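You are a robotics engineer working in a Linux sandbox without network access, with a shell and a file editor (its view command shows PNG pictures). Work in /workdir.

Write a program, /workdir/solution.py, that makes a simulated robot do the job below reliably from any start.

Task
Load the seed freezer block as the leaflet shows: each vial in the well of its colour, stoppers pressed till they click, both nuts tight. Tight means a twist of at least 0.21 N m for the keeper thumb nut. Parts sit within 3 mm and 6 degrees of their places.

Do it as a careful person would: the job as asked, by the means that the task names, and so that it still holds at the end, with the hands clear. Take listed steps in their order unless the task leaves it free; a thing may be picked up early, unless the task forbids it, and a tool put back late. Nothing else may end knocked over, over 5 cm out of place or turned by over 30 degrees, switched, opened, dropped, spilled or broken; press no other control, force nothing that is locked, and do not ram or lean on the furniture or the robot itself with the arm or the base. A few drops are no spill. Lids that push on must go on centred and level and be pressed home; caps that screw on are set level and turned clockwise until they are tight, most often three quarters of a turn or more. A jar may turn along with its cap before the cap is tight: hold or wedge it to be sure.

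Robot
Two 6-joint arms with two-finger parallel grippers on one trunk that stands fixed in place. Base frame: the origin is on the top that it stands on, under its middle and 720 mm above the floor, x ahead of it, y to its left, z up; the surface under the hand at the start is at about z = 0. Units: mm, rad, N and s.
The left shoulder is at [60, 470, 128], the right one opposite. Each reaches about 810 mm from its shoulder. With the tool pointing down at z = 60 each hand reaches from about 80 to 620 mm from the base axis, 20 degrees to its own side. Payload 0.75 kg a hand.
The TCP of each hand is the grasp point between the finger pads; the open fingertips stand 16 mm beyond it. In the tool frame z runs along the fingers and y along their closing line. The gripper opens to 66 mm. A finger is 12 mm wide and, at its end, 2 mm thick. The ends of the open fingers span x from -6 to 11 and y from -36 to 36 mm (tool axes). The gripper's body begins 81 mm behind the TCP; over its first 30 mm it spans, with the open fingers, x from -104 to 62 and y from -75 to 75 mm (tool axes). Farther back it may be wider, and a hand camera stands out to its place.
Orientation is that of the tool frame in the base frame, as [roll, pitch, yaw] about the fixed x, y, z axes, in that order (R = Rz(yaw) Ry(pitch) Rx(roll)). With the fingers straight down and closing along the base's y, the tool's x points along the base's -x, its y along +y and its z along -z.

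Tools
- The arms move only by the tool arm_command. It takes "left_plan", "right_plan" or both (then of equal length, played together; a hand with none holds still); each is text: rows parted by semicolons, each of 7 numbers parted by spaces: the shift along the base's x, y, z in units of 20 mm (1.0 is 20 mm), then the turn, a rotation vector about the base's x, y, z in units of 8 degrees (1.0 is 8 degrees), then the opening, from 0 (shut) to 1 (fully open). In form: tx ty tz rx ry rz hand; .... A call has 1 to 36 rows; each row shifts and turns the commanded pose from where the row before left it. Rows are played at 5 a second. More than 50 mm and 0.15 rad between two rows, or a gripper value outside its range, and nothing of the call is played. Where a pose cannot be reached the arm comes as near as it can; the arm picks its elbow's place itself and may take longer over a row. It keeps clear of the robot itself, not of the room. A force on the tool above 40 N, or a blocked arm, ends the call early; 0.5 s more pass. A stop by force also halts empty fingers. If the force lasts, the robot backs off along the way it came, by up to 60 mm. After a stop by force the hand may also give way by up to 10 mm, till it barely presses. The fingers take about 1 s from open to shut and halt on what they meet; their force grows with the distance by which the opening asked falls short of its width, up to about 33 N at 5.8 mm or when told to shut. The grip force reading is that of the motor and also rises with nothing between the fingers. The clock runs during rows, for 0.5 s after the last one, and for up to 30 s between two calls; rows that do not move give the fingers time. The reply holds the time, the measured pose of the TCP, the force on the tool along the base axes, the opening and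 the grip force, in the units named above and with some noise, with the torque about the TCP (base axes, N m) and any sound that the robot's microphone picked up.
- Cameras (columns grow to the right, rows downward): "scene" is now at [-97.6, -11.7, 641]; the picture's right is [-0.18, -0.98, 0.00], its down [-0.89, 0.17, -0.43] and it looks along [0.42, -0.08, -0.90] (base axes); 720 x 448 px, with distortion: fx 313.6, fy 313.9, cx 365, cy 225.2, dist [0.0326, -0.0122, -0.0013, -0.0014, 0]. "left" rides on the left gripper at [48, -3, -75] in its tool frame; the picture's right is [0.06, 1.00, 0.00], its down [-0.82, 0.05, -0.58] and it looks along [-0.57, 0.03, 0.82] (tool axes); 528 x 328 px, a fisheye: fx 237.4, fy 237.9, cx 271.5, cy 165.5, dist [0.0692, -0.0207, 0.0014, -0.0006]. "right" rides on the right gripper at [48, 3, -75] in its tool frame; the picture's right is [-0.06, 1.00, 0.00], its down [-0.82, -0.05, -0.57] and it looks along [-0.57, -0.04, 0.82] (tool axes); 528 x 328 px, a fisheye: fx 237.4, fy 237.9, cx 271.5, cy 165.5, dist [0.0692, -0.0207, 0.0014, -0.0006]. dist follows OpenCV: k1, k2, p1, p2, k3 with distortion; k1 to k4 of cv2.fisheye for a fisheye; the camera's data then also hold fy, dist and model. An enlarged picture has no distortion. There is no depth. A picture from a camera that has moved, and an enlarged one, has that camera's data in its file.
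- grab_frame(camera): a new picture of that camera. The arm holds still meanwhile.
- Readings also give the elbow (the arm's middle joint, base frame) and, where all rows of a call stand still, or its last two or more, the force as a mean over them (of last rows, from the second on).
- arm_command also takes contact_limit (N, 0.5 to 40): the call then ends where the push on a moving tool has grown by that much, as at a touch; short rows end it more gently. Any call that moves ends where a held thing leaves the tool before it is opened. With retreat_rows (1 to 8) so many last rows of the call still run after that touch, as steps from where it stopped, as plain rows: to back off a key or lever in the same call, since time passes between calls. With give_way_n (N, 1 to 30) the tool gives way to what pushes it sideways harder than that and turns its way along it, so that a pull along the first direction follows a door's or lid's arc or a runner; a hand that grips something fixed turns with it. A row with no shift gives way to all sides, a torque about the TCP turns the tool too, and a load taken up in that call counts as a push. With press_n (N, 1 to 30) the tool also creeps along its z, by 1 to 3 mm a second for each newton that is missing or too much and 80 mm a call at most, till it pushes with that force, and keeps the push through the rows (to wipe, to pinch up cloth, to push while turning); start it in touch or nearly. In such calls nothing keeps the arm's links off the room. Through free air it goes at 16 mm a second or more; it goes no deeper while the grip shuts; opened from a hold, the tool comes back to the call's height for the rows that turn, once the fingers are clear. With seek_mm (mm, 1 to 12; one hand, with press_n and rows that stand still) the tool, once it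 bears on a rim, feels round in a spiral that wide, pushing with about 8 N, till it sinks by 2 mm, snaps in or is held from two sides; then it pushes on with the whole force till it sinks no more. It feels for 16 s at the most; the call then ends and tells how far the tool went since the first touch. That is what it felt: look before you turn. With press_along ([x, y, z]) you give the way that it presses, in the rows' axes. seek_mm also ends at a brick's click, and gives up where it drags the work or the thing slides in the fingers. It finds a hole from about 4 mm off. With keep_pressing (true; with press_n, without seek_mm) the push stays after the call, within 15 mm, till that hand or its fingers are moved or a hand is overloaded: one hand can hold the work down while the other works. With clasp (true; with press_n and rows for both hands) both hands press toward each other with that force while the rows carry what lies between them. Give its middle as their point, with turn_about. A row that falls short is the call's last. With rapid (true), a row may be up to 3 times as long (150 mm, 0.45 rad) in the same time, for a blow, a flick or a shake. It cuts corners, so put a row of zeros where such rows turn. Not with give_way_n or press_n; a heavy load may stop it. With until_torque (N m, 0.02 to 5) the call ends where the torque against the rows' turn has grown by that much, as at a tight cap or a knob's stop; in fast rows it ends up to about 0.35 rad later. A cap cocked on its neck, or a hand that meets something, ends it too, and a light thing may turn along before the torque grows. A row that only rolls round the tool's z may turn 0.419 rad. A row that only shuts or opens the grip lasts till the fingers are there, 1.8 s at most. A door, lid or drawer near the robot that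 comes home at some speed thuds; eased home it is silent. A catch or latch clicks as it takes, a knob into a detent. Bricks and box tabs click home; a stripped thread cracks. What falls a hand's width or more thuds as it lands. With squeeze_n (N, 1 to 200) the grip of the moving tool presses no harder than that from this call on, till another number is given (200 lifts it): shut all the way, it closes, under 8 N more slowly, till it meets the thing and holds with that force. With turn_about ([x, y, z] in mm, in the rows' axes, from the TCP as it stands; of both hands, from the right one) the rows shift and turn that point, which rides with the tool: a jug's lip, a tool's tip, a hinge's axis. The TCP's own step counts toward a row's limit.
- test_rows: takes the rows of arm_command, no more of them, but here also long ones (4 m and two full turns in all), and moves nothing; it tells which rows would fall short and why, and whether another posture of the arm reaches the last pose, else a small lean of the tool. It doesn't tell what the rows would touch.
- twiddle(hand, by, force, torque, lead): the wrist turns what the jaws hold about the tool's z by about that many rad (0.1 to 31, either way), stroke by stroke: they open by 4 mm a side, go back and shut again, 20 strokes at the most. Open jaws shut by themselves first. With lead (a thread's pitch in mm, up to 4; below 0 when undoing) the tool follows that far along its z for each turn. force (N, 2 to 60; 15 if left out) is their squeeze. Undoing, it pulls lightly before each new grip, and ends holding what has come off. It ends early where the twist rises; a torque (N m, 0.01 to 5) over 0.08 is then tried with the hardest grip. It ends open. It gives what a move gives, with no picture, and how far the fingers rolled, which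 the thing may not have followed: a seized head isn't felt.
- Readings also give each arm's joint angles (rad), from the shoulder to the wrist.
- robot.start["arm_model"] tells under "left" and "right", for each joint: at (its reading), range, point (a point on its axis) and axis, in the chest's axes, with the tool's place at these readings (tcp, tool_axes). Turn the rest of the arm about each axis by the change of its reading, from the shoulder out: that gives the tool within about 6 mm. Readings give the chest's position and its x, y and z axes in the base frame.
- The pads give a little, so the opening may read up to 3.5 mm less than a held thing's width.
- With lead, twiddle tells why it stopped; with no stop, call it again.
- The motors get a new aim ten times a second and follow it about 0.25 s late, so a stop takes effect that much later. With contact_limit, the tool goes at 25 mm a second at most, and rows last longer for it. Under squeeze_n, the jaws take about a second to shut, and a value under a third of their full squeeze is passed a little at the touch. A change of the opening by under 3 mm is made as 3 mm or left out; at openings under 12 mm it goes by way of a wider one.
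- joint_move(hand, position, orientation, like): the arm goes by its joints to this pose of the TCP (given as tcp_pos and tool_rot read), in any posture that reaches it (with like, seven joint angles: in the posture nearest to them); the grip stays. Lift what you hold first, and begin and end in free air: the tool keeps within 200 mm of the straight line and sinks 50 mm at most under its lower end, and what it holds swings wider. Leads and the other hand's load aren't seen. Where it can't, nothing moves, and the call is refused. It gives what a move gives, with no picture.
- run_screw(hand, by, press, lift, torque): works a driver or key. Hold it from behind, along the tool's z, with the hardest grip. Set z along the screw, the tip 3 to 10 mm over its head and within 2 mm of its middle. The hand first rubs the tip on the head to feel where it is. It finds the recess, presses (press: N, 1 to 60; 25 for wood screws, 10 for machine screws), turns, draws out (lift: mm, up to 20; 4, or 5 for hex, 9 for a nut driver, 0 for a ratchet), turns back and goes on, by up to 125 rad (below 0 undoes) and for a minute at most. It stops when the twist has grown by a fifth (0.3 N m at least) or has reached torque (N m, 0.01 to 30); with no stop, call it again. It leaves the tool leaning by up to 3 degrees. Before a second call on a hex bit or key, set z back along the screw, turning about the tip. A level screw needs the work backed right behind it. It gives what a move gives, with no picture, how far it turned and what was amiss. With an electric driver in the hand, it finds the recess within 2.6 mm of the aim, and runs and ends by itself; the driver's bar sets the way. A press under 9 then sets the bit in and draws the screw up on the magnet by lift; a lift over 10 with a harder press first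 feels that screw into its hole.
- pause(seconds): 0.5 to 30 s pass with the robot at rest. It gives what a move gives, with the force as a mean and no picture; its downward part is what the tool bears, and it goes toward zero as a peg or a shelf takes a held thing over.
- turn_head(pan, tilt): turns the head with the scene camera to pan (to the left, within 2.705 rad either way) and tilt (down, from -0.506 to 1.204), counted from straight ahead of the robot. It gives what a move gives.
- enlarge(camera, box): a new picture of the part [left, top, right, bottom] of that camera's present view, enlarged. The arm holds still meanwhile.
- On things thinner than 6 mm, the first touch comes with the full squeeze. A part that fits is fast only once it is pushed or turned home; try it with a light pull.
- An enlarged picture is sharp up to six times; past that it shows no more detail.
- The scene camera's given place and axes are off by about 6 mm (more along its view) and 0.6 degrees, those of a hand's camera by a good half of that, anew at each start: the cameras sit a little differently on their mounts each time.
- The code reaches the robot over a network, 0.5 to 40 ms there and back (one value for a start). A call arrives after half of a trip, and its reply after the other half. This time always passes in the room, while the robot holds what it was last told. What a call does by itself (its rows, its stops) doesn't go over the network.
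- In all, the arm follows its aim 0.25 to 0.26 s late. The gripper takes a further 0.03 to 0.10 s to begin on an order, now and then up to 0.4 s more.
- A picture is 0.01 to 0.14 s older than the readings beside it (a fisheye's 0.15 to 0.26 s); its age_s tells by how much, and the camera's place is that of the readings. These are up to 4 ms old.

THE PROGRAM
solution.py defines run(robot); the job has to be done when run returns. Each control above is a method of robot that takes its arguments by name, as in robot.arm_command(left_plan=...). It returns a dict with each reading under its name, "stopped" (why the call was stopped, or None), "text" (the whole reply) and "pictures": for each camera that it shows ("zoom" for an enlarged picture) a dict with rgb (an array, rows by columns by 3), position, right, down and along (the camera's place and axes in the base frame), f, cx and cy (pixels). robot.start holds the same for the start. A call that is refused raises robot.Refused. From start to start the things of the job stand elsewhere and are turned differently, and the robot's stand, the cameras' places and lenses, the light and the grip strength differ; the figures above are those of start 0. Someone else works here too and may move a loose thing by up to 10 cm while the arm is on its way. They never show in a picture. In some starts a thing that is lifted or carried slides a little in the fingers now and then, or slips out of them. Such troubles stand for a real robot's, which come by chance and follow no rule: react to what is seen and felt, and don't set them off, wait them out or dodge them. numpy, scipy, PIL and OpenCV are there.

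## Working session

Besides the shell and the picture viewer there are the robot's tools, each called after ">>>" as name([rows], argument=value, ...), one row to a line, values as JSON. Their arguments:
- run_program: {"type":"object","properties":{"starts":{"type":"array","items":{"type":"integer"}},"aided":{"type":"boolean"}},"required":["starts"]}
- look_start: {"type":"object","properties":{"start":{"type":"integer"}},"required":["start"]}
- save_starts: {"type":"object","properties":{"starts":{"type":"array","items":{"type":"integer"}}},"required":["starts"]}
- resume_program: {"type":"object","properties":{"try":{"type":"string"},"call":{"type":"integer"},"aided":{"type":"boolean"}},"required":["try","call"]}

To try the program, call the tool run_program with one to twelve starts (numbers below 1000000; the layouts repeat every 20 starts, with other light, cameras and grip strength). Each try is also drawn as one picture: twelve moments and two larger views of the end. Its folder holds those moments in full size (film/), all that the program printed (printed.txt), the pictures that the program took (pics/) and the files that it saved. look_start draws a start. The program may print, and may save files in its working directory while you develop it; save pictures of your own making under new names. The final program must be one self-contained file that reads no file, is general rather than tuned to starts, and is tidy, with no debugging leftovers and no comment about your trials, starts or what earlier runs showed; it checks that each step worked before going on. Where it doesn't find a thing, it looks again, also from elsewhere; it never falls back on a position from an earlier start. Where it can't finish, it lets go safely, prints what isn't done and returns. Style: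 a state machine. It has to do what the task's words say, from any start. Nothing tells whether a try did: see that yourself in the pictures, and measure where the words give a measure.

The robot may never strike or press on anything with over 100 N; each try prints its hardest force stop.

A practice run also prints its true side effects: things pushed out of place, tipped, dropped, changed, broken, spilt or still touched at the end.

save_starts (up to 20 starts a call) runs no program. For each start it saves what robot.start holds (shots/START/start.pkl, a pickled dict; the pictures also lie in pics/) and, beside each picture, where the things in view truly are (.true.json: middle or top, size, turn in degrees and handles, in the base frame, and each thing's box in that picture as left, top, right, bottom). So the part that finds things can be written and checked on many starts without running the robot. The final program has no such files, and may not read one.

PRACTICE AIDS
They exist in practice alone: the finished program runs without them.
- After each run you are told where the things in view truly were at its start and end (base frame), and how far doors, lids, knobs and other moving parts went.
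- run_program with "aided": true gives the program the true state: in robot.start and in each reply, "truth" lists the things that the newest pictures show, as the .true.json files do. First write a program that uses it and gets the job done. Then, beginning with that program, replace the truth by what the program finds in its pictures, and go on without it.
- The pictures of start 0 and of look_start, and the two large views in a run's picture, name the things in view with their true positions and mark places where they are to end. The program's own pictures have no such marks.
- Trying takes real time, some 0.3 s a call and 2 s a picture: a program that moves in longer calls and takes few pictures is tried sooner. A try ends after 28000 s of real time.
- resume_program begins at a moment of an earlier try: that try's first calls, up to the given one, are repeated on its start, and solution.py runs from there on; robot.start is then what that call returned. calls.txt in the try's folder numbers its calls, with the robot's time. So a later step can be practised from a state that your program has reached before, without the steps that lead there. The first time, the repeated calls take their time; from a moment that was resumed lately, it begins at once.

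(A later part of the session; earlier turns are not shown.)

```bash
cd /workdir && cat src/00_head.py src/10_kin.py src/50_world.py src/60_plan.py
```

```text
"""Loads the seed freezer block in the order of its leaflet.

The scene camera finds the things. Each arm calibrates itself on the coloured
rings of the block, and its hand camera then guides every grasp and every fit.
A state machine (class Job) moves one part at a time and checks it in place.

Units are mm, rad, N and s. A pose is a 4 x 4 matrix in the base frame.
"""
from contextlib import contextmanager, suppress
from copy import copy
from dataclasses import dataclass
from functools import partial
from itertools import islice

import cv2
import numpy as np
from scipy import ndimage
from scipy.spatial.transform import Rotation

# ---------------------------------------------------------------- the parts

BLOCK_HALF = np.array([127.0, 58.0])
BLOCK_TOP = 30.0
WELL_FLOOR = 10.0
RING_RADIUS = 19.5
# In the order of the leaflet; the white well takes the cartridge.
WELLS = {"purple": (-69, 24), "orange": (-23, 24), "pink": (23, 24), "white": (69, 24),
         "red": (-69, -24), "blue": (-23, -24), "yellow": (23, -24), "green": (69, -24)}
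COLOURS = [colour for colour in WELLS if colour != "white"]
STUDS = ((-112.0, 0.0), (112.0, 0.0))
STUD_SHOULDER = 84.5
STUD_TOP = 99.5
VIAL_HEIGHT = 62.0
LABEL_SPAN = (19.4, 55.4)
STOPPER_SEATED = 64.5
PLATE_HALF = np.array([127.0, 39.0])
PLATE_THICKNESS = 5.0
NUT_SEATED = STUD_SHOULDER + PLATE_THICKNESS
HANDLE_HALF = np.array([35.0, 7.0])
RACK_HALF = np.array([87.0, 50.0])
RACK_TOP = 20.0
RACK_FLOOR = 6.0
LEAFLET_HALF = np.array([212.0, 155.0])
LEAFLET_LEAN = 0.28

# Round parts as stacks of cylinders: (radius, lower end, upper end).
SHAPES = {"vial": ((12.0, 0.0, VIAL_HEIGHT),),
          "cartridge": ((12.0, 0.0, 72.5),),
          "stopper": ((8.8, 0.0, 8.9), (12.7, 8.9, 19.0)),
          "nut": ((8.0, 0.0, 5.0), (14.0, 5.0, 15.0))}
CAPS = ("stopper", "nut")       # which look alike from afar
HEIGHTS = {"plate": 23.0, **{kind: shape[-1][2] for kind, shape in SHAPES.items()}}


@dataclass(frozen=True, eq=False)
class Step:
    """A part and its seat on the block."""
    kind: str
    colour: str
    place: tuple        # in the block's axes
    height: float       # of the part's underside when it has been set in
    entry: float        # the height at which it begins to go in
    words: str

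    @property
    def name(self):
        return f"{self.colour} {self.kind}" if self.colour else self.kind

    @property
    def seat(self):
        return pose((*self.place, self.height))

    @property
    def home(self):
        """The part's pose in the end; a nut has then run down its stud."""
        return pose((*self.place, NUT_SEATED if self.kind == "nut" else self.height))


STEPS = [*(Step("vial", colour, well, WELL_FLOOR, BLOCK_TOP, f"the {colour} vial") if colour in COLOURS
           else Step("cartridge", None, well, WELL_FLOOR, BLOCK_TOP, "the cartridge")
           for colour, well in WELLS.items()),
         *(Step("stopper", None, WELLS[colour], STOPPER_SEATED, WELL_FLOOR + VIAL_HEIGHT,
                f"the {colour} vial's stopper") for colour in COLOURS),
         Step("plate", None, (0, 0), STUD_SHOULDER, STUD_TOP, "the keeper plate"),
         Step("nut", None, STUDS[0], 94.7, STUD_TOP, "the first nut"),
         Step("nut", None, STUDS[1], 94.7, STUD_TOP, "the second nut")]

# Colours as the logarithms of red and of blue against green, in a light that gives the table this colour.
TABLE_COLOUR = np.array([76.0, 100.0, 90.0])
GREY = np.array([0.03, -0.06])
TINTS = {"purple": (0.34, 0.46), "orange": (0.61, -0.9), "pink": (0.47, 0.06), "red": (1.06, -0.18),
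         "blue": (-0.35, 0.38), "yellow": (0.21, -1.3), "green": (-0.37, -0.65)}
WOOD = (0.24, -0.5)

UP = np.array([0.0, 0.0, 1.0])


class Trouble(Exception):
    """A step went wrong in a way that a fresh look and a new attempt may mend."""


# ---------------------------------------------------------------- geometry

def turn(vector):
    """Rotation matrices from rotation vectors."""
    return Rotation.from_rotvec(vector).as_matrix()


def turn_vector(matrix):
    return Rotation.from_matrix(matrix).as_rotvec()


def about(axis, angle):
    """Rotation matrices about the x (0), y (1) or z (2) axis, for any array of angles."""
    angle = np.asarray(angle, float)
    i, j = (axis + 1) % 3, (axis + 2) % 3
    matrix = np.zeros(angle.shape + (3, 3))
    matrix[..., axis, axis] = 1
    matrix[..., i, i] = matrix[..., j, j] = np.cos(angle)
    matrix[..., j, i] = np.sin(angle)
    matrix[..., i, j] = -np.sin(angle)
    return matrix


def pose(position=(0, 0, 0), rotation=np.eye(3)):
    position, rotation = np.asarray(position, float), np.asarray(rotation, float)
    matrix = np.zeros(np.broadcast_shapes(position.shape[:-1], rotation.shape[:-2]) + (4, 4))
    matrix[..., :3, :3] = rotation
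    matrix[..., :3, 3] = position
    matrix[..., 3, 3] = 1
    return matrix


def flat_pose(x, y, yaw=0.0, z=0.0):
    return pose((x, y, z), about(2, yaw))


def small_pose(six):
    """The pose of a shift followed by a rotation vector."""
    return pose(six[..., :3], turn(six[..., 3:]))


def pose_vector(matrix):
    return np.concatenate([matrix[..., :3, 3], turn_vector(matrix[..., :3, :3])], -1)


def inverse(matrix):
    return np.linalg.inv(matrix)


def carry(matrix, points):
    """Points of a body in the frame that its pose is given in."""
    return np.asarray(points, float) @ np.swapaxes(matrix[..., :3, :3], -1, -2) + (
        matrix[..., None, :3, 3] if matrix.ndim > 2 else matrix[:3, 3])


def shifted(matrix, shift):
    return pose(matrix[..., :3, 3] + shift, matrix[..., :3, :3])


def unit(vectors):
    return vectors / (np.linalg.norm(vectors, axis=-1, keepdims=True) + 1e-12)


def yaw_of(matrix):
    return np.arctan2(matrix[1, 0], matrix[0, 0])


def levelled(where):
    return flat_pose(where[0, 3], where[1, 3], yaw_of(where), where[2, 3])


def apart(one, other):
    """How far two poses are apart, seen from above."""
    return np.linalg.norm((one - other)[:2, 3])


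def tool_rotation(yaw, tilt):
    """Fingers down, then tilted about their closing line to point along the heading yaw."""
    return about(2, yaw) @ about(1, np.pi - np.asarray(tilt, float))


def line(start, end, step=10.0):
    """Poses along the straight way from one pose (left out) to another."""
    shift = end[:3, 3] - start[:3, 3]
    spin = turn_vector(end[:3, :3] @ start[:3, :3].T)
    count = max(1, int(np.ceil(max(np.linalg.norm(shift), 200 * np.linalg.norm(spin)) / step)))
    share = np.arange(1, count + 1)[:, None] / count
    return pose(start[:3, 3] + share * shift, turn(share * spin) @ start[:3, :3])


# ---------------------------------------------------------------- kinematics

class Kinematics:
    """An arm with the joints waist, shoulder, elbow, forearm roll, wrist pitch and wrist roll.

    The shoulder's angle counts from the vertical, and the elbow's from the stretched arm.
    """

    LOWEST = np.array([-2.2, -1.55, 0.45, -1.4, 0.3, -2.85])
    HIGHEST = np.array([2.2, 1.36, 2.8, 1.4, 2.12, 2.85])

    def __init__(self, model, chest):
        points = np.array(model["point"], float)
        self.shoulder = points[1] + [0, 0, chest[2]]
        self.upper = np.linalg.norm(points[3] - points[1])
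        self.fore = np.linalg.norm(points[5] - points[3])
        self.hand = np.linalg.norm(np.array(model["tcp"]) - points[5])

    def links(self, q):
        """The places of the elbow and the wrist, and the pose of the tool."""
        a, b, c, d, e, f = np.moveaxis(np.asarray(q, float), -1, 0)
        waist = about(2, a)
        forearm = waist @ about(1, b + c)
        elbow = self.shoulder + self.upper * (waist @ about(1, b))[..., 2]
        wrist = elbow + self.fore * forearm[..., 2]
        tool = forearm @ about(2, d) @ about(1, e) @ about(2, f)
        return elbow, wrist, pose(wrist + self.hand * tool[..., 2], tool)

    def tool(self, q):
        return self.links(q)[2]

    def joints(self, tool):
        """Joint angles for tool poses; a pose too far away gives a stretched elbow."""
        rotation = tool[..., :3, :3]
        x, y, z = np.moveaxis(tool[..., :3, 3] - self.hand * rotation[..., 2] - self.shoulder, -1, 0)
        a, out = np.arctan2(y, x), np.hypot(x, y)
        bend = (out ** 2 + z ** 2 - self.upper ** 2 - self.fore ** 2) / (2 * self.upper * self.fore)
        c = np.arccos(np.clip(bend, -1, 1))
        b = np.arctan2(out, z) - np.arctan2(self.fore * np.sin(c), self.upper + self.fore * np.cos(c))
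        rest = np.swapaxes(about(2, a) @ about(1, b + c), -1, -2) @ rotation
        return np.stack([a, b, c, np.arctan2(rest[..., 1, 2], rest[..., 0, 2]),
                         np.arccos(np.clip(rest[..., 2, 2], -1, 1)),
                         np.arctan2(rest[..., 2, 1], -rest[..., 2, 0])], -1)

    def slack(self, q):
        """How far the joints are from the ends of their working range."""
        return np.minimum(q - self.LOWEST, self.HIGHEST - q).min(-1)

    def axes(self, q):
        """The direction of each joint's axis and a point on it."""
        q = np.asarray(q, float)
        elbow, wrist, tool = self.links(q)
        waist = about(2, q[..., 0])
        forearm = waist @ about(1, q[..., 1] + q[..., 2])
        shoulder = np.broadcast_to(self.shoulder, wrist.shape)
        directions = [waist[..., 2], waist[..., 1], waist[..., 1], forearm[..., 2],
                      (forearm @ about(2, q[..., 3]))[..., 1], tool[..., :3, 2]]
        return np.stack(directions, -2), np.stack([shoulder, shoulder, elbow, wrist, wrist, wrist], -2)

    def torques(self, q, point, force):
        """The joint torques (N m) of a force at a point of the tool."""
        directions, points = self.axes(q)
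        return (np.cross(point[..., None, :] - points, force) * directions).sum(-1) / 1000

    def weight_torques(self, q):
        elbow, wrist, tool = self.links(q)
        hand = tool[..., :3, 3] + tool[..., :3, :3] @ np.array([-15.0, 0.0, -110.0])
        return (self.torques(q, hand, -9 * UP)
                + self.torques(q, (elbow + wrist) / 2, -9 * UP) * [0, 1, 1, 0, 0, 0]
                + self.torques(q, (elbow + self.shoulder) / 2, -8 * UP) * [0, 1, 0, 0, 0, 0])


# ---------------------------------------------------------------- what stands on the table

class Solid:
    """A box with rounded upright corners; all corner, it is a cylinder. A clear one is taken to hide nothing."""

    def __init__(self, where, half, low, high, corner=0.0, clear=False):
        self.pose = where @ pose((0, 0, (low + high) / 2))
        self.core = np.array([half[0] - corner, half[1] - corner, (high - low) / 2])
        self.corner, self.clear = corner, clear
        extent = np.abs(self.pose[:3, :3]) @ (self.core + [corner, corner, 0])
        self.bounds = self.pose[:3, 3] - extent, self.pose[:3, 3] + extent

    def distance(self, points):
        x, y, z = np.moveaxis(np.abs((points - self.pose[:3, 3]) @ self.pose[:3, :3]) - self.core, -1, 0)
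        flat = np.hypot(np.maximum(x, 0), np.maximum(y, 0)) + np.minimum(np.maximum(x, y), 0) - self.corner
        return np.hypot(np.maximum(flat, 0), np.maximum(z, 0)) + np.minimum(np.maximum(flat, z), 0)

    def hull(self):
        rim = circle_points(self.corner, 0, 12 if self.corner else 1)
        return carry(self.pose, (box_hull(self.core, -self.core[2], self.core[2])[:, None] + rim).reshape(-1, 3))


def cylinder(where, radius, low, high, clear=False):
    return Solid(where, (radius, radius), low, high, radius, clear)


def solids_of(kind, where):
    """The simple bodies that a thing is made of."""
    if kind == "block":
        studs = [cylinder(where @ flat_pose(*stud), *part) for stud in STUDS
                 for part in ((6.0, BLOCK_TOP, STUD_SHOULDER), (3.0, STUD_SHOULDER, STUD_TOP))]
        return [Solid(where, BLOCK_HALF, 0, BLOCK_TOP), *studs]
    if kind == "plate":
        return [Solid(where, PLATE_HALF, 0, PLATE_THICKNESS),
                Solid(where, HANDLE_HALF, PLATE_THICKNESS, HEIGHTS["plate"])]
    if kind == "rack":
        return [Solid(where, RACK_HALF, 0, RACK_TOP)]
    if kind == "leaflet":
        sheet = where @ pose(rotation=about(1, LEAFLET_LEAN))
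        return [Solid(sheet, (2, LEAFLET_HALF[0]), 0, 2 * LEAFLET_HALF[1]),
                Solid(where @ pose((150, 0, 0)), (150, LEAFLET_HALF[0]), 0, 5)]
    return [cylinder(where, *part) for part in SHAPES[kind]]


def robot_solids(arms):
    """The foot and the leaning pole of the scene camera, and the bases of the arms."""
    origin, pole = pose(), pose((0, 0, 150), about(1, -0.18))
    bases = [cylinder(flat_pose(*arm.kin.shoulder[:2]), *part) for arm in arms
             for part in ((107, 0, 14), (72, 0, 90), (55, 0, 160))]
    return [cylinder(origin, 55, 0, 65), Solid(origin, (38, 38), 0, 95, 6), cylinder(origin, 34, 0, 160),
            cylinder(pole, 22, 0, 420, clear=True), *bases]


def hulls_of(solids):
    return [solid.hull() for solid in solids if not solid.clear]


def distance_to(solids, points, most=20.0):
    """How far points are from the nearest solid, up to some distance."""
    flat = np.reshape(points, (-1, 3))
    x, y, z = flat.T.copy()
    distances = np.full(len(flat), most, float)
    for solid in solids:
        low, high = solid.bounds[0] - most, solid.bounds[1] + most
        near = np.flatnonzero((z < high[2]) & (x > low[0]) & (x < high[0]) & (y > low[1]) & (y < high[1]))
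        distances[near] = np.minimum(distances[near], solid.distance(flat[near]))
    return distances.reshape(np.shape(points)[:-1])


@dataclass(eq=False)
class Part:
    kind: str
    pose: np.ndarray
    colour: str = None      # of a vial's label

    @property
    def name(self):
        return f"{self.colour} {self.kind}" if self.colour else self.kind

    @property
    def middle(self):
        return carry(self.pose, HEIGHTS[self.kind] / 2 * UP)

    def solids(self):
        return solids_of(self.kind, self.pose)


class World:
    """Where everything was seen last."""

    def __init__(self, arms):
        self.robot_solids = robot_solids(arms)
        self.table = None       # a map of its top
        self.places = {}        # the poses of the block, the rack and the leaflet
        self.loose = []
        self.seated = []        # their poses are in the block's axes
        self.bad_poses = []     # of a tool, from which the present step has failed

    @property
    def block(self):
        return self.places["block"]

    def drag_block(self, stud, where):
        """Takes the block to have slid so that a stud is at a pose, while its far end has lagged behind."""
        x, y, _ = (where[:3, 3] - carry(self.block, (-stud[0], 0, 0))) * np.sign(stud[0])
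        self.places["block"] = flat_pose(*where[:2, 3], np.arctan2(y, x)) @ flat_pose(-stud[0], 0)

    def solids(self, without=()):
        """All obstacles but for some places, given by name, and some parts."""
        things = ([(kind, where) for kind, where in self.places.items() if kind not in without]
                  + [(part.kind, part.pose) for part in self.loose if part not in without]
< truncated lines 375-386 >
...t(known)
        for new in scan.parts():
            old = next((part for part in known if apart(part.pose, new.pose) < 20), None)
            stock = sum(step.name == new.name for step in STEPS)
            if old and old.name == new.name:
                old.pose = new.pose
            elif old in self.loose and {old.kind, new.kind} == set(CAPS):
                self.loose[self.loose.index(old)] = new
            elif not old and sum(part.name == new.name for part in known + self.seated) < stock:
                self.loose.append(new)


# ---------------------------------------------------------------- planning

@dataclass(frozen=True)
class Grip:
    height: float       # of the part's point that comes between the pads
    depth: float        # of that point beyond the TCP
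    width: float        # what the fingers read when they hold the part

    @property
    def opening(self):
        return self.width + 13


GRIPS = {"vial": Grip(46, 6, 22.6), "cartridge": Grip(54, 6, 22.6), "stopper": Grip(14, 8.5, 23.8),
         "nut": Grip(11, 10.5, 26.2), "plate": Grip(17, 9, 13.0)}
CARRY_HEIGHT = 125.0    # of a part's underside
TILTS = (0.0, 0.15, -0.15, 0.3, -0.3, 0.42, -0.42, 0.52, -0.52, 0.62, -0.62, 0.72)
CLOCKWISE = -np.arange(48) * np.pi / 24
LEAST_ELBOW = 0.55
LEAST_REACH = 145.0
TOO_COSTLY = 60.0


def grip_pose(kind, tilt):
    """The pose of the tool in the axes of a part that it grips."""
    grip, rotation = GRIPS[kind], tool_rotation(0.0, tilt)
    return pose(grip.height * UP - rotation @ [2.5, 0, grip.depth], rotation)


def clear_of(kind):
    """How far above its grip on a part the hand is clear of that."""
    return HEIGHTS[kind] - GRIPS[kind].height + 26


def lattice(*ticks):
    return np.stack(np.meshgrid(*ticks), -1).reshape(-1, len(ticks))


BODY_POINTS = np.vstack([lattice(np.linspace(-104, 62, 10), np.linspace(-75, 75, 9), [-81.0]),
                         lattice(np.linspace(-104, 62, 7), np.linspace(-75, 75, 6), [-120.0]),
                         lattice(np.linspace(30, 70, 4), np.linspace(-22, 22, 4), [-60.0])])
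BODY_SOLIDS = [Solid(pose((-21, 0, 0)), (83, 75), -200, -81), Solid(pose((50, 0, 0)), (20, 22), -81, -60)]


def finger_points(width):
    z, back, front, thick = FINGER_SECTIONS[::-1].T
    return np.vstack([lattice(np.linspace(np.interp(at, z, back), np.interp(at, z, front), 4),
                              np.outer((-1, 1), width / 2 + np.array([0, np.interp(at, z, thick)])).ravel(), [at])
                      for at in (16, 9, 2, -6, -14, -22, -31, -42, -56)])


def part_points(kind):
    """Points on the outside of a part."""
    if kind == "plate":
        return lattice(np.linspace(-1, 1, 22) * PLATE_HALF[0], np.linspace(-1, 1, 7) * PLATE_HALF[1], [0.0])
    return np.vstack([circle_points(radius, z, 8) for radius, *ends in SHAPES[kind] for z in ends])


def clearance(arm, tools, width, solids, load=np.zeros((0, 3))):
    """The room that is left around the hand, its load and the forearm, beyond what they may be off."""
    points = np.vstack([BODY_POINTS, finger_points(width), load])
    placed = carry(tools, points)
    room = distance_to(solids, placed, 40) - 1.5 - 0.04 * np.linalg.norm(points, axis=1)
    tips = [carry(solid.pose, solid.core * UP) for solid in solids if 0 < solid.corner < 7]     # of thin things
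    off_tips = distance_to(BODY_SOLIDS, carry(inverse(tools), np.reshape(tips, (-1, 3))), 46) - 6
    over_table = placed[..., :len(BODY_POINTS), 2] - 7
    elbow, wrist, as_read = arm.kin.links(arm.motors_for(tools))
    barred = cylinder(flat_pose(*arm.kin.shoulder[:2]), 117, 24, 92)      # the robot keeps its fingers out of this
    off_base = 2 * distance_to([barred], carry(as_read, finger_points(FULL_OPENING)))
    forearm = wrist[..., None, :] + np.linspace(0, 0.8, 6)[:, None] * (elbow - wrist)[..., None, :]
    return np.concatenate([room, off_tips, over_table, off_base, distance_to(solids, forearm, 80) - 45], -1).min(-1)


def wrist_of(arm, tools):
    """The wrist's place as seen from the shoulder."""
    return tools[..., :3, 3] - arm.kin.hand * tools[..., :3, 2] - arm.kin.shoulder


def raised(arm, tools, rise):
    """Poses straight above others; but drawn in where the arm is too short for that, and out where its base is near."""
    tools = shifted(tools, np.multiply.outer(rise, UP))
    wrist, kin = wrist_of(arm, tools), arm.kin
    longest = kin.upper ** 2 + kin.fore ** 2 + 2 * kin.upper * kin.fore * np.cos(LEAST_ELBOW)
    excess = np.hypot(wrist[..., 0], wrist[..., 1]) - np.sqrt(np.maximum(longest - wrist[..., 2] ** 2, 0))
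    lack = np.minimum(LEAST_REACH - np.linalg.norm(tools[..., :2, 3] - kin.shoulder[:2], axis=-1), rise)
    return shifted(tools, unit(wrist * [1, 1, 0]) * (np.maximum(lack, 0) - np.maximum(excess, 0))[..., None])


def strain(arm, tools):
    """The cost of the postures for some poses; a stretched arm is hard to aim."""
    q = arm.kin.joints(tools)
    cost = (np.maximum(1.0 - q[..., 2], 0) / 0.22) ** 2 + (q[..., 3] / 0.7) ** 2 + 0.03 * q[..., 5] ** 2
    return np.where((arm.kin.slack(q) > 0.08) & (q[..., 2] > LEAST_ELBOW), cost, np.inf)


def ways_in(arm, part, where, grip, world):
    """The poses of a tool with some grip on a part at a pose, turned step by step about its axis, and their costs."""
    tools = where @ pose(rotation=about(2, CLOCKWISE[::24] if part.kind == "plate" else CLOCKWISE)) @ grip
    costs = strain(arm, tools)
    fit = np.isfinite(costs)
    if fit.any():
        rises = (CARRY_HEIGHT - where[2, 3]) * np.array([0, 0.1, 0.25, 0.5, 1])
        way = raised(arm, tools[fit][:, None], rises)
        reached = arm.kin.slack(arm.kin.joints(way)).min(1) > 0.03
        room = clearance(arm, way, GRIPS[part.kind].opening, world.solids(without=[part])).min(1)
        costs[fit] += np.where(reached, 4 * np.exp(-room / 2.5), np.inf)
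    for bad in world.bad_poses:
        costs += 6 * np.exp(-((pose_vector(inverse(bad) @ tools) / [25, 25, 25, 0.3, 0.3, 0.6]) ** 2).sum(1))
    return tools, costs


def ways_to_take(arm, part, grip, world):
    return ways_in(arm, part, part.pose, grip, world)


def ways_to_put(arm, part, where, grip, world):
    """As ways_in. A nut over the block must have room for its first turn as well."""
    tools, costs = ways_in(arm, part, where, grip, world)
    if part.kind == "nut" and where[2, 3] > BLOCK_TOP:
        costs = costs + 0.2 * np.max([np.roll(costs, -k) for k in range(8)], 0)
    return tools, costs


@dataclass
class Plan:
    """How one hand moves a part: to its seat, or to a spot on the table within the other hand's reach."""
    cost: float
    hand: "Hand"
    part: Part
    grip: np.ndarray
    spot: np.ndarray = None


def plan_move(hands, part, target, world):
    """The cheapest way for one hand to take a part and, if a pose is given, to put it there."""
    best = Plan(np.inf, None, part, None)
    for tilt in TILTS:
        grip = grip_pose(part.kind, tilt)
        for hand in hands:
            cost = (tilt / (0.35 if tilt > 0 else 0.27)) ** 2
            if cost < best.cost:
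                cost += ways_to_take(hand, part, grip, world)[1].min()
            if cost < best.cost and target is not None:
                cost += ways_to_put(hand, part, target, grip, world)[1].min()
            if cost < best.cost:
                best = Plan(cost, hand, part, grip)
    return best


def free_spots(part, world, ranking):
    """Flat poses with room for a part, in the order of a ranking of places, and well apart."""
    places = GRID[::8, ::8][ndimage.binary_erosion(world.table, iterations=25)[::8, ::8]]
    solids, given = world.solids(without=[part]), []
    yaws = np.arange(8) * np.pi / 8 if part.kind == "plate" else np.zeros(1)
    for place in places[np.argsort(ranking(places))]:
        if all(np.linalg.norm(place - other) > 40 for other in given):
            spots = pose(place, about(2, yaws))
            roomy = spots[distance_to(solids, carry(spots, part_points(part.kind)), 40).min(1) > 32]
            given += [place] * bool(len(roomy))
            yield from roomy


@contextmanager
def moved(part, where):
    """Supposes a part to be elsewhere for a while."""
    real, part.pose = part.pose, where
    yield
    part.pose = real


def plan_relay(hands, part, seat, world):
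    """The plan for moving a part to a spot from which it is easy to bring to its seat, with the cost of both."""
    def farther_shoulder(places):
        return np.max([np.linalg.norm(places - hand.kin.shoulder, axis=1) for hand in hands], 0)

    best = Plan(np.inf, None, part, None)
    for spot in islice(free_spots(part, world, farther_shoulder), 14 if part.kind == "plate" else 4):
        first = plan_move(hands, part, spot, world)
        if first.cost + 3 < best.cost:
            with moved(part, spot):
                cost = first.cost + 3 + plan_move(hands, part, seat, world).cost
            if cost < best.cost:
                best = Plan(cost, first.hand, part, first.grip, spot)
    return best


def plan_step(hands, part, seat, world):
    """The plan for bringing a part to its seat, or the first half of it if it must be set down on the way."""
    direct = plan_move(hands, part, seat, world)
    return direct if direct.cost < 9 else min(direct, plan_relay(hands, part, seat, world), key=lambda plan: plan.cost)


def plan_clearing(hands, steps, world):
    """The plan for moving a part aside that would be hemmed in by the next step, or None."""
    loaded = copy(world)
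    loaded.seated = world.seated + [Part(steps[0].kind, steps[0].home)]
    for part in world.loose:
        later = [step for step in steps[1:] if step.name == part.name]
        if later and distance_to(solids_of("block", world.block), part.middle, 200) < 130:
            cost = plan_move(hands, part, None, loaded).cost
            if cost > 12 and plan_move(hands, part, None, world).cost < cost - 3:
                plan = plan_relay(hands, part, world.block @ later[-1].seat, world)
                if plan.cost < TOO_COSTLY:
                    return plan
    return None


def plan_stroke(hands, nut, world):
    """The hand and the first pose for the longest clockwise turn of a nut on its stud."""
    best = (-np.inf, None, None)
    for hand in hands:
        for tilt in TILTS:
            tools, costs = ways_to_take(hand, nut, grip_pose("nut", tilt), world)
            lengths = np.cumprod([np.roll(costs < 6, -k) for k in range(len(costs))], 0).sum(0)
            merits = np.where(lengths > 3, np.log(lengths + 1) - abs(tilt) - 0.13 * np.minimum(costs, 6), -np.inf)
            if merits.max() > best[0]:
                best = merits.max(), hand, tools[merits.argmax()]
    if best[1] is None:
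        raise Trouble("neither hand has room to turn the nut")
    return best[1:]


def sweep(arm, start, goal):
    """Poses from one pose to another, with the wrist going round the shoulder. What is upright stays so."""
    (first, last), ends = arm.kin.joints(np.array([start, goal])), wrist_of(arm, np.array([start, goal]))
    spin = last[0] - first[0] - last[5] + first[5]
    rest = turn_vector(about(2, -spin) @ goal[:3, :3] @ start[:3, :3].T)
    radii = np.hypot(ends[:, 0], ends[:, 1])
    length = np.linalg.norm([radii.max() * (last[0] - first[0]), radii[1] - radii[0], ends[1, 2] - ends[0, 2]])
    count = int(max(length / 27, (abs(spin) + np.linalg.norm(rest)) / 0.1)) + 3
    share = 0.5 - 0.5 * np.cos(np.pi * np.arange(count + 1) / count)
    waist, radius, height = (a + share * (b - a) for a, b in ((first[0], last[0]), radii, ends[:, 2]))
    rotations = about(2, share * spin) @ turn(share[:, None] * rest) @ start[:3, :3]
    wrists = arm.kin.shoulder + np.column_stack([radius * np.cos(waist), radius * np.sin(waist), height])
    return pose(wrists + arm.kin.hand * rotations[..., 2], rotations)


def route(arm, goal, width, solids, load):
    """A sweep to the goal, drawn in, swung ahead and lifted as far as needed to keep clear; None if none does."""
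    plain = sweep(arm, arm.tool(), goal)
    bump = np.minimum(1.5 * np.sin(np.linspace(0, np.pi, len(plain))), 1)
    inward = -unit(wrist_of(arm, plain) * [1, 1, 0]) * bump[:, None]
    ends = clearance(arm, plain[[0, -1]], width, solids, load)
    wanted = np.minimum(8, np.where(np.arange(len(plain)) < len(plain) / 2, ends[0], ends[1]) - 1 + 9 * bump)
    best = (-5, None)
    for pull, ahead, rise in sorted(lattice([0, 30, 70, 120, 180, 250], [0, 80, 150], [0, 25, 60]), key=sum):
        tools = raised(arm, shifted(plain, pull * inward + np.outer(bump, (ahead, 0, 0))), rise * bump)
        q = arm.kin.joints(tools)
        if arm.kin.slack(q[2:]).min() > -0.1 and np.abs(np.diff(q, axis=0)).max() < 1:
            spare = (clearance(arm, tools, width, solids, load) - wanted).min()
            if spare >= 0:
                return tools[1:]
            if spare > best[0]:
                best = spare, tools[1:]
    return best[1]


def calibration_poses(arm, world, count, random):
    """Poses above the studs' height from which the hand camera sees the rings, chosen to tell the most."""
    block, n = world.block, 3000
    centre = block[:3, 3] + BLOCK_TOP * UP
    places = centre + np.column_stack([random.uniform(-220, 220, (n, 2)), random.uniform(120, 190, n)])
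    heading = np.arctan2(*(places - arm.kin.shoulder)[:, 1::-1].T)
    rotations = (about(2, heading) @ about(0, random.uniform(-0.25, 0.25, n))
                 @ about(1, np.pi - random.uniform(-0.15, 0.45, n)) @ about(2, random.uniform(-2.4, 2.4, n)))
    tools = pose(places, rotations)
    q = arm.kin.joints(tools)
    rings = carry(block, [(*well, BLOCK_TOP) for well in WELLS.values()])
    local = carry(inverse(tools @ arm.mount), rings)
    pixels = lens_pixels(arm.lens, local) / arm.lens["rgb"].shape[1::-1]
    distance = np.linalg.norm(local.mean(1), axis=1)
    good = ((arm.kin.slack(q) > 0.05) & (q[:, 2] > 0.7) & (np.abs(pixels[..., 0] - 0.5) < 0.3).all(1)
            & (pixels[..., 1] > 0.03).all(1) & (pixels[..., 1] < 0.62).all(1) & (distance < 330))
    good[good] = clearance(arm, tools[good], FULL_OPENING, world.solids()) > 25
    if good.sum() < count:
        raise Trouble(f"the {arm.side} hand has no view of the block")
    q, tools, distance = q[good], tools[good], distance[good]
    seen = inverse(arm.true_camera(q, arm.USUAL)) @ block
    slopes = np.stack([pose_vector(inverse(block) @ arm.true_camera(q, arm.USUAL + 1e-3 * step) @ seen)
                       for step in np.diag(arm.SPREAD)], -1) / 1e-3
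    slopes /= np.array([0.4, 0.4, 0.5, 0.005, 0.005, 0.003])[:, None] * (distance / 200)[:, None, None] ** 2
    gains, known, chosen = np.swapaxes(slopes, 1, 2) @ slopes, np.eye(len(arm.SPREAD)), []
    for _ in range(count):
        chosen.append(np.linalg.slogdet(known + gains)[1].argmax())
        known = known + gains[chosen[-1]]
    return tools[sorted(chosen, key=lambda i: q[i, 5])]
```

```bash
cd /workdir && cat src/80_job.py
```

```text
# ---------------------------------------------------------------- the job

# Where to try next, around the aim, when a part doesn't go in: x, y and the plate's turn.
PECKS = np.array([(0, 0, 0), (0, 0, 0), (1, 0, 0), (-1, 0, 0), (0, 1, 0), (0, -1, 0), (0, 0, 0.01), (0, 0, -0.01),
                  (1.4, 1.4, 0), (-1.4, -1.4, 0), (-1.4, 1.4, 0), (1.4, -1.4, 0)])
ENTERING = ((2.5, 0.5), (4.0, 1.5), (4.5, 3.5), (7.0, 4.0))     # how deep a part is aimed, and the push on it
PRESS_FORCES = (6, 10, 14, 18, 21, 24)
NUT_PITCH = 1.0
ENOUGH_TWIST = 0.31     # N m as the wrist's motor reads it: what is asked, the joint's friction and a margin
AMPLE_TWIST = 0.38
MOST_TROUBLES = 10      # in one step


class Job:
    """The state machine. Each state is a method that returns the name of the next."""

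    def __init__(self, robot):
        self.robot = robot
        self.hands = [Hand(robot, side) for side in ("left", "right")]
        self.world = World(self.hands)
        for hand in self.hands:
            hand.world = self.world
        self.calibration = Calibration(self.hands)
        self.random = np.random.default_rng(0)
        self.picture = None     # the first survey
        self.calibrated = False
        self.steps = list(STEPS)
        self.plan = None
        self.goal = None        # the tool pose that is being made for
        self.begin_step()

    def begin_step(self):
        self.troubles = 0
        self.looks_due = 0      # at the seat, while the part may have been left there
        self.presses = 0
        self.turned = 0.0
        self.firm = False       # whether the stopper is home, or the nut is tight
        self.world.bad_poses = []

    def run(self):
        state = "get_ready"
        while state:
            try:
                state = getattr(self, state)()
            except (Trouble, self.robot.Refused) as trouble:
                self.troubles += 1
                print(f"While fitting {self.step.words}: {trouble}")
                state = "recover" if self.troubles < MOST_TROUBLES else "give_up"

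    @property
    def step(self):
        return self.steps[0]

    @property
    def hand(self):
        return self.plan.hand

    @property
    def seat(self):
        return self.world.block @ self.step.seat

    def park(self, but=None):
        for hand in self.hands:
            if hand is not but:
                hand.park()

    # getting to know the table

    def scene_view(self, picture):
        return View(picture, camera_pose(picture) @ small_pose(self.calibration.scene_error))

    def find_rings(self, view):
        where = Scan(view, self.world).block()
        fit = where is not None and locate(view, rings_outline, where, 8, [10, 10, 10, 0.03, 0.03, 0.05])
        return fit if fit and fit.share > 0.4 else None

    def map_table(self, view):
        scan = Scan(view, self.world)
        self.world.table = scan.table()
        found = {"rack": scan.rack(), "leaflet": scan.leaflet()}
        self.world.places.update({name: where for name, where in found.items() if where is not None})
        self.world.loose = []
        self.world.update(scan)

    def get_ready(self):
        self.park()
        for pan in (0.0, 0.4, -0.4):
            self.picture = survey_picture(self.robot, pan)
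            view = self.scene_view(self.picture)
            fit = self.find_rings(view)
            if fit:
                self.calibration.new_block_place(fit.pose)
                self.calibration.add("scene", camera_pose(self.picture), view, fit)
                self.calibration.solve()
                self.world.places["block"] = self.calibration.block
                self.map_table(self.scene_view(self.picture))
                return "calibrate"
        raise Trouble("the block isn't to be seen")

    def calibrate(self):
        for hand in self.hands:
            sightings = self.calibration.sightings[hand]
            for tool in calibration_poses(hand, self.world, 8, self.random) if len(sightings) < 6 else ():
                hand.travel(tool)
                reach = 40 if len(sightings) < 3 else 15
                view, fit = hand.sight_block(rings_outline, reach, [10, 10, 10, 0.07, 0.07, 0.07])
                if fit.share > 0.7 and fit.count > 120:
                    self.calibration.add(hand, hand.motors(), view, fit)
                    self.calibration.solve()
                    self.world.places["block"] = self.calibration.block
            hand.park()
            if len(sightings) < 6:
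                raise Trouble(f"the {hand.side} hand's camera hasn't seen the block well enough")
        self.map_table(self.scene_view(self.picture))
        self.calibrated = True
        return "choose"

    def survey(self, pan):
        """Looks at the whole table again."""
        self.park()
        view = self.scene_view(survey_picture(self.robot, pan))
        fit = self.find_rings(view)
        if fit and (apart(fit.pose, self.world.block) > 4 or abs(yaw_of(inverse(fit.pose) @ self.world.block)) > 0.03):
            self.world.places["block"] = flat_pose(*fit.pose[:2, 3], yaw_of(fit.pose))
        self.world.update(Scan(view, self.world))

    def search(self):
        """Looks for a missing part with the scene camera, also turned aside, and then with the hands' cameras."""
        for pan in (0.0, 0.4, -0.4):
            self.survey(pan)
            if self.candidates():
                return "choose"
        for hand in self.hands:
            for reach, heading in lattice([230, 400, 520], [-0.2, 0.3, 0.75, 1.15]):
                heading *= -np.sign(hand.kin.shoulder[1])
                place = hand.kin.shoulder * [1, 1, 0] + about(2, heading) @ [reach, 0, 0]
                tool = pose(place + 170 * UP, tool_rotation(heading, reach / 1500))
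                if clearance(hand, tool, FULL_OPENING, self.world.solids()) > 10:
                    hand.travel(tool)
                    hand.scan(place, 150)
                    if self.candidates():
                        return "choose"
            hand.park()
        self.troubles += MOST_TROUBLES / 2
        raise Trouble(f"no {self.step.name} is to be seen")

    # taking a part

    def candidates(self):
        return self.world.nearest(self.step.name, self.seat[:3, 3])

    def choose(self):
        if not self.candidates():
            return "search"
        plans = (plan_step(self.hands, part, self.seat, self.world) for part in self.candidates()[:2])
        plan = plan_clearing(self.hands, self.steps, self.world) or min(plans, key=lambda plan: plan.cost)
        if plan.cost > TOO_COSTLY:
            raise Trouble(f"neither hand can move the {self.step.name}")
        self.plan = plan
        self.park(but=self.hand)
        return "sight_studs" if self.step.kind == "plate" and plan.spot is None else "approach"

    def hover_over_seat(self, rise):
        hand = self.hand
        self.goal = hand.cheapest(*ways_to_put(hand, self.plan.part, self.seat, self.plan.grip, self.world))
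        hand.lift()
        hand.travel(raised(hand, self.goal, max(CARRY_HEIGHT - self.step.height, rise)))
        hand.go_above(self.goal, rise)

    def sight_studs(self):
        """The plate will hide the block, so the hand looks at that first, from where it will hold the plate."""
        self.hover_over_seat(30)
        self.hand.find_block()
        return "approach"

    def approach(self):
        hand, part = self.hand, self.plan.part
        self.goal, expected = hand.cheapest(*ways_to_take(hand, part, self.plan.grip, self.world)), part.pose
        hand.lift()
        hand.opening = FULL_OPENING
        hand.travel(raised(hand, self.goal, CARRY_HEIGHT - part.pose[2, 3] / 2))
        hand.scan(part.middle, 160 if part.kind == "plate" else 110)
        if part not in self.world.loose or apart(part.pose, expected) > 10:
            self.troubles += 0.5
            return "choose" if self.troubles < MOST_TROUBLES else "give_up"
        goal = hand.cheapest(*ways_to_take(hand, part, self.plan.grip, self.world))
        if np.linalg.norm(pose_vector(inverse(goal) @ self.goal)[3:]) > 0.2:
            hand.travel(raised(hand, goal, CARRY_HEIGHT - part.pose[2, 3] / 2))
        self.goal = goal
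        return "grasp"

    def follow_part(self, reach):
        """Looks at the part to be gripped and aims anew. Returns how far it was off."""
        part = self.plan.part
        where = self.hand.find(part, reach)
        if where is None:
            self.world.loose = [other for other in self.world.loose if other is not part]
            self.goal = None
            raise Trouble(f"the {part.name} isn't where it was")
        off, self.goal, part.pose = apart(where, part.pose), where @ inverse(levelled(part.pose)) @ self.goal, where
        return off

    def close_in(self):
        """From just above the part, brings the fingers round it by sight and shuts them."""
        hand, part = self.hand, self.plan.part
        if not any(self.follow_part(12) < 3 for _ in range(4)):
            raise Trouble(f"the {part.name} is moving")
        hand.go_above(self.goal, 2)
        for _ in range(3):
            hand.settle(self.goal, 1.0, 1.2)
            if self.follow_part(5) < 1.2:
                break
        if np.linalg.norm((hand.tool() - self.goal)[:3, 3]) > 5:
            raise Trouble(f"the fingers don't get round the {part.name}")
        hand.shut_on(part)

    def grasp(self):
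        hand, part = self.hand, self.plan.part
        hand.opening = GRIPS[part.kind].opening
        hand.go_above(self.goal, clear_of(part.kind))
        self.close_in()
        self.world.loose.remove(part)
        self.goal = None
        hand.lift()
        hand.sight_load()
        return "carry"

    # putting it in its place

    def carry(self):
        spot = self.plan.spot
        self.goal = self.hand.bring_over(self.seat if spot is None else spot)
        return "insert" if spot is None else "set_down"

    def set_down(self):
        self.hand.set_down(self.plan.spot)
        return "choose"

    def gone_in(self):
        """Whether the held part is below its entry; of the plate, both ends."""
        ends = [(*stud, 0) for stud in STUDS] if self.step.kind == "plate" else [(0, 0, 0)]
        return carry(inverse(self.hand.block) @ self.hand.load(), ends)[:, 2].max() < self.step.entry - 2.7

    def enters(self, peck=(0, 0, 0)):
        """Lowers the held part from just above its entry, pushing more and more; less so a nut, which would tilt."""
        hand, step = self.hand, self.step
        entry = hand.block @ step.seat @ flat_pose(*peck, step.entry - step.height)
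        hand.settle(hand.aim_at(shifted(entry, 3.5 * UP)), 0.55, 1.5, hand.held[:3, 3])
        for deep, force in ENTERING[:-1] if step.kind == "nut" else ENTERING:
            hand.move(hand.aim_at(shifted(entry, -deep * UP)), 2.5, push=-force * UP)
            if self.gone_in():
                hand.bear_down(hand.block @ step.seat)
                hand.sight_load()
                return self.gone_in()
        return False

    def insert(self):
        hand, step = self.hand, self.step
        depth = step.entry - step.height
        hand.sounds, self.looks_due, self.turned = "", 3, 0.0
        for peck in PECKS * (1 if step.kind in ("nut", "plate") else 1.8):
            hand.go_above(hand.aim_at(self.seat), depth + 13)
            if step.kind == "nut":
                hand.find_stud(step.place)
                hand.move(shifted(hand.aim_at(self.seat), (depth + 10) * UP))
            elif step.kind != "plate":
                hand.find_block()
            hand.sight_load()
            if self.enters(peck):
                return self.fastening() if hand.holds_well() else "release"
        raise Trouble(f"the {step.name} doesn't go in")

    def fastening(self):
        return {"stopper": "press", "nut": "turn_nut"}.get(self.step.kind, "release")

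    def press(self):
        """Presses the stopper harder and harder till it clicks; each new attempt goes further."""
        hand, aim = self.hand, self.hand.tool()
        for force in PRESS_FORCES[:4 + self.presses]:
            if "snap" in hand.sounds or hand.press(shifted(aim, (hand.tool() - aim)[2, 3] * UP), force):
                break
        hand.ease()
        self.presses += 1
        self.firm = "snap" in hand.sounds
        return "release" if self.firm else "tug"

    def tug(self):
        """A click may go unheard, but a stopper that is home lifts its vial."""
        hand = self.hand
        vial = next(part for part in self.world.seated if apart(part.pose, self.step.seat) < 1)
        hand.settle(shifted(hand.tool(), 12 * UP), 1.5, 2)
        hand.sight_load()
        self.firm = hand.lifts(vial)
        if not self.enters():
            raise Trouble("the stopper doesn't go back down")
        return "release"

    def stroke(self, angles):
        """Poses that turn the held nut clockwise by some angles, as far as the arm can follow."""
        hand = self.hand
        nut = pose(hand.load()[:3, 3])
        screw = pose(np.outer(angles, -UP) * NUT_PITCH / (2 * np.pi), about(2, -angles))
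        tools = nut @ screw @ inverse(nut) @ hand.tool()
        room = clearance(hand, shifted(tools, 5 * UP), GRIPS["nut"].width, self.world.solids())
        return tools[:np.cumprod((strain(hand, tools) < 6) & (room > 0)).sum()]

    def turn_nut(self):
        hand, tools = self.hand, self.stroke(-CLOCKWISE[1:])
        stopped = len(tools) and hand.follow(tools, push=-UP, until_torque=0.15)
        self.turned += 0.5 + len(tools) * -CLOCKWISE[1]
        self.world.drag_block(self.step.place, hand.load())
        if stopped and hand.load()[2, 3] < NUT_SEATED + 2:
            return "tighten"
        if self.turned > 70:
            self.turned = 40
            self.troubles += 2
            raise Trouble("the nut doesn't run down")
        return "regrip"

    def tighten(self):
        """Turns on slowly till the twist is ample. A weak grip may slip sooner, but must have borne enough."""
        hand, twists = self.hand, [0.0]
        for tool in self.stroke(np.arange(1, 20) * 0.04):
            hand.follow([tool], push=0 * UP)
            twists.append(hand.motor_torques()[5] / -tool[2, 2])
            if min(twists[-2:]) > AMPLE_TWIST:
                break
        self.world.drag_block(self.step.place, hand.load())
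        self.firm = np.minimum(twists[1:], twists[:-1]).max(initial=0) > ENOUGH_TWIST
        return "release" if self.firm else "regrip"

    def regrip(self):
        """Takes a new hold of a stopper or a nut that is on its seat."""
        hand, part = self.hand, self.plan.part
        if hand.part:
            hand.let_go()
            hand.go_above(hand.tool(), clear_of(part.kind))
        if part.kind == "nut":
            self.plan.hand, self.goal = plan_stroke(self.hands, part, self.world)
        else:
            self.goal = hand.cheapest(*ways_to_take(hand, part, self.plan.grip, self.world))
        self.park(but=self.hand)
        self.hand.opening = GRIPS[part.kind].opening
        self.hand.travel(raised(self.hand, self.goal, clear_of(part.kind)))
        self.close_in()
        return self.fastening()

    def release(self):
        self.hand.let_go()
        self.hand.go_above(self.hand.tool(), clear_of(self.step.kind))
        return "check"

    def check(self):
        """Looks at the seat: the part is home, or needs more work there, or has to be taken again."""
        step, part = self.step, self.plan.part
        home = part.pose = self.world.block @ step.home
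        part.pose = self.hand.find(part, 5, np.arange(0, step.entry - home[2, 3] + 1, 5))
        if part.pose is None:
            self.looks_due, part.pose = self.looks_due - 1, home
            raise Trouble(f"the {part.name} isn't on its seat")
        if apart(part.pose, home) > 6 or part.pose[2, 3] > step.height + 3.5:
            self.looks_due = 0
            self.world.loose.append(part)
            raise Trouble(f"the {part.name} sits badly")
        if step.kind in ("stopper", "nut") and not self.firm:
            if self.presses >= 3:
                self.presses = 0
                self.troubles += MOST_TROUBLES / 2
                raise Trouble("the stopper doesn't click")
            return "regrip"
        self.world.seated.append(Part(step.kind, step.home, step.colour))
        self.steps.pop(0)
        self.begin_step()
        return "choose" if self.steps else "finish"

    # troubles and ends

    def recover(self):
        """Gets clear, and takes up the step again from what is then seen."""
        if self.goal is not None:
            self.world.bad_poses.append(self.goal)
        self.goal = None
        for hand in self.hands:
            fastened = self.turned or self.firm
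            if hand.opening == 0 and (fastened or not hand.part or not hand.grips(hand.part.kind)):
                hand.let_go()
            hand.lift()
        if not self.calibrated:
            return "get_ready"
        self.survey(0.0)
        if self.plan and self.hand.part:
            self.looks_due = 0
            if self.troubles < 2 and self.hand.part.kind != "plate":
                return "carry"
            self.hand.put_aside()
        elif self.looks_due:
            self.hover_over_seat(clear_of(self.step.kind) + 12)
            return "check"
        return "choose"

    def give_up(self):
        for hand in self.hands:
            with suppress(Trouble, self.robot.Refused):
                if hand.part and hand.grips(hand.part.kind) and not (self.turned or self.firm):
                    hand.put_aside()
            with suppress(Trouble, self.robot.Refused):
                hand.let_go()
                hand.park()
        print("Not done:", ", ".join(step.words for step in self.steps))

    def finish(self):
        with suppress(Trouble, self.robot.Refused):
            self.park()
        print("The block is loaded.")


def run(robot):
    Job(robot).run()
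```

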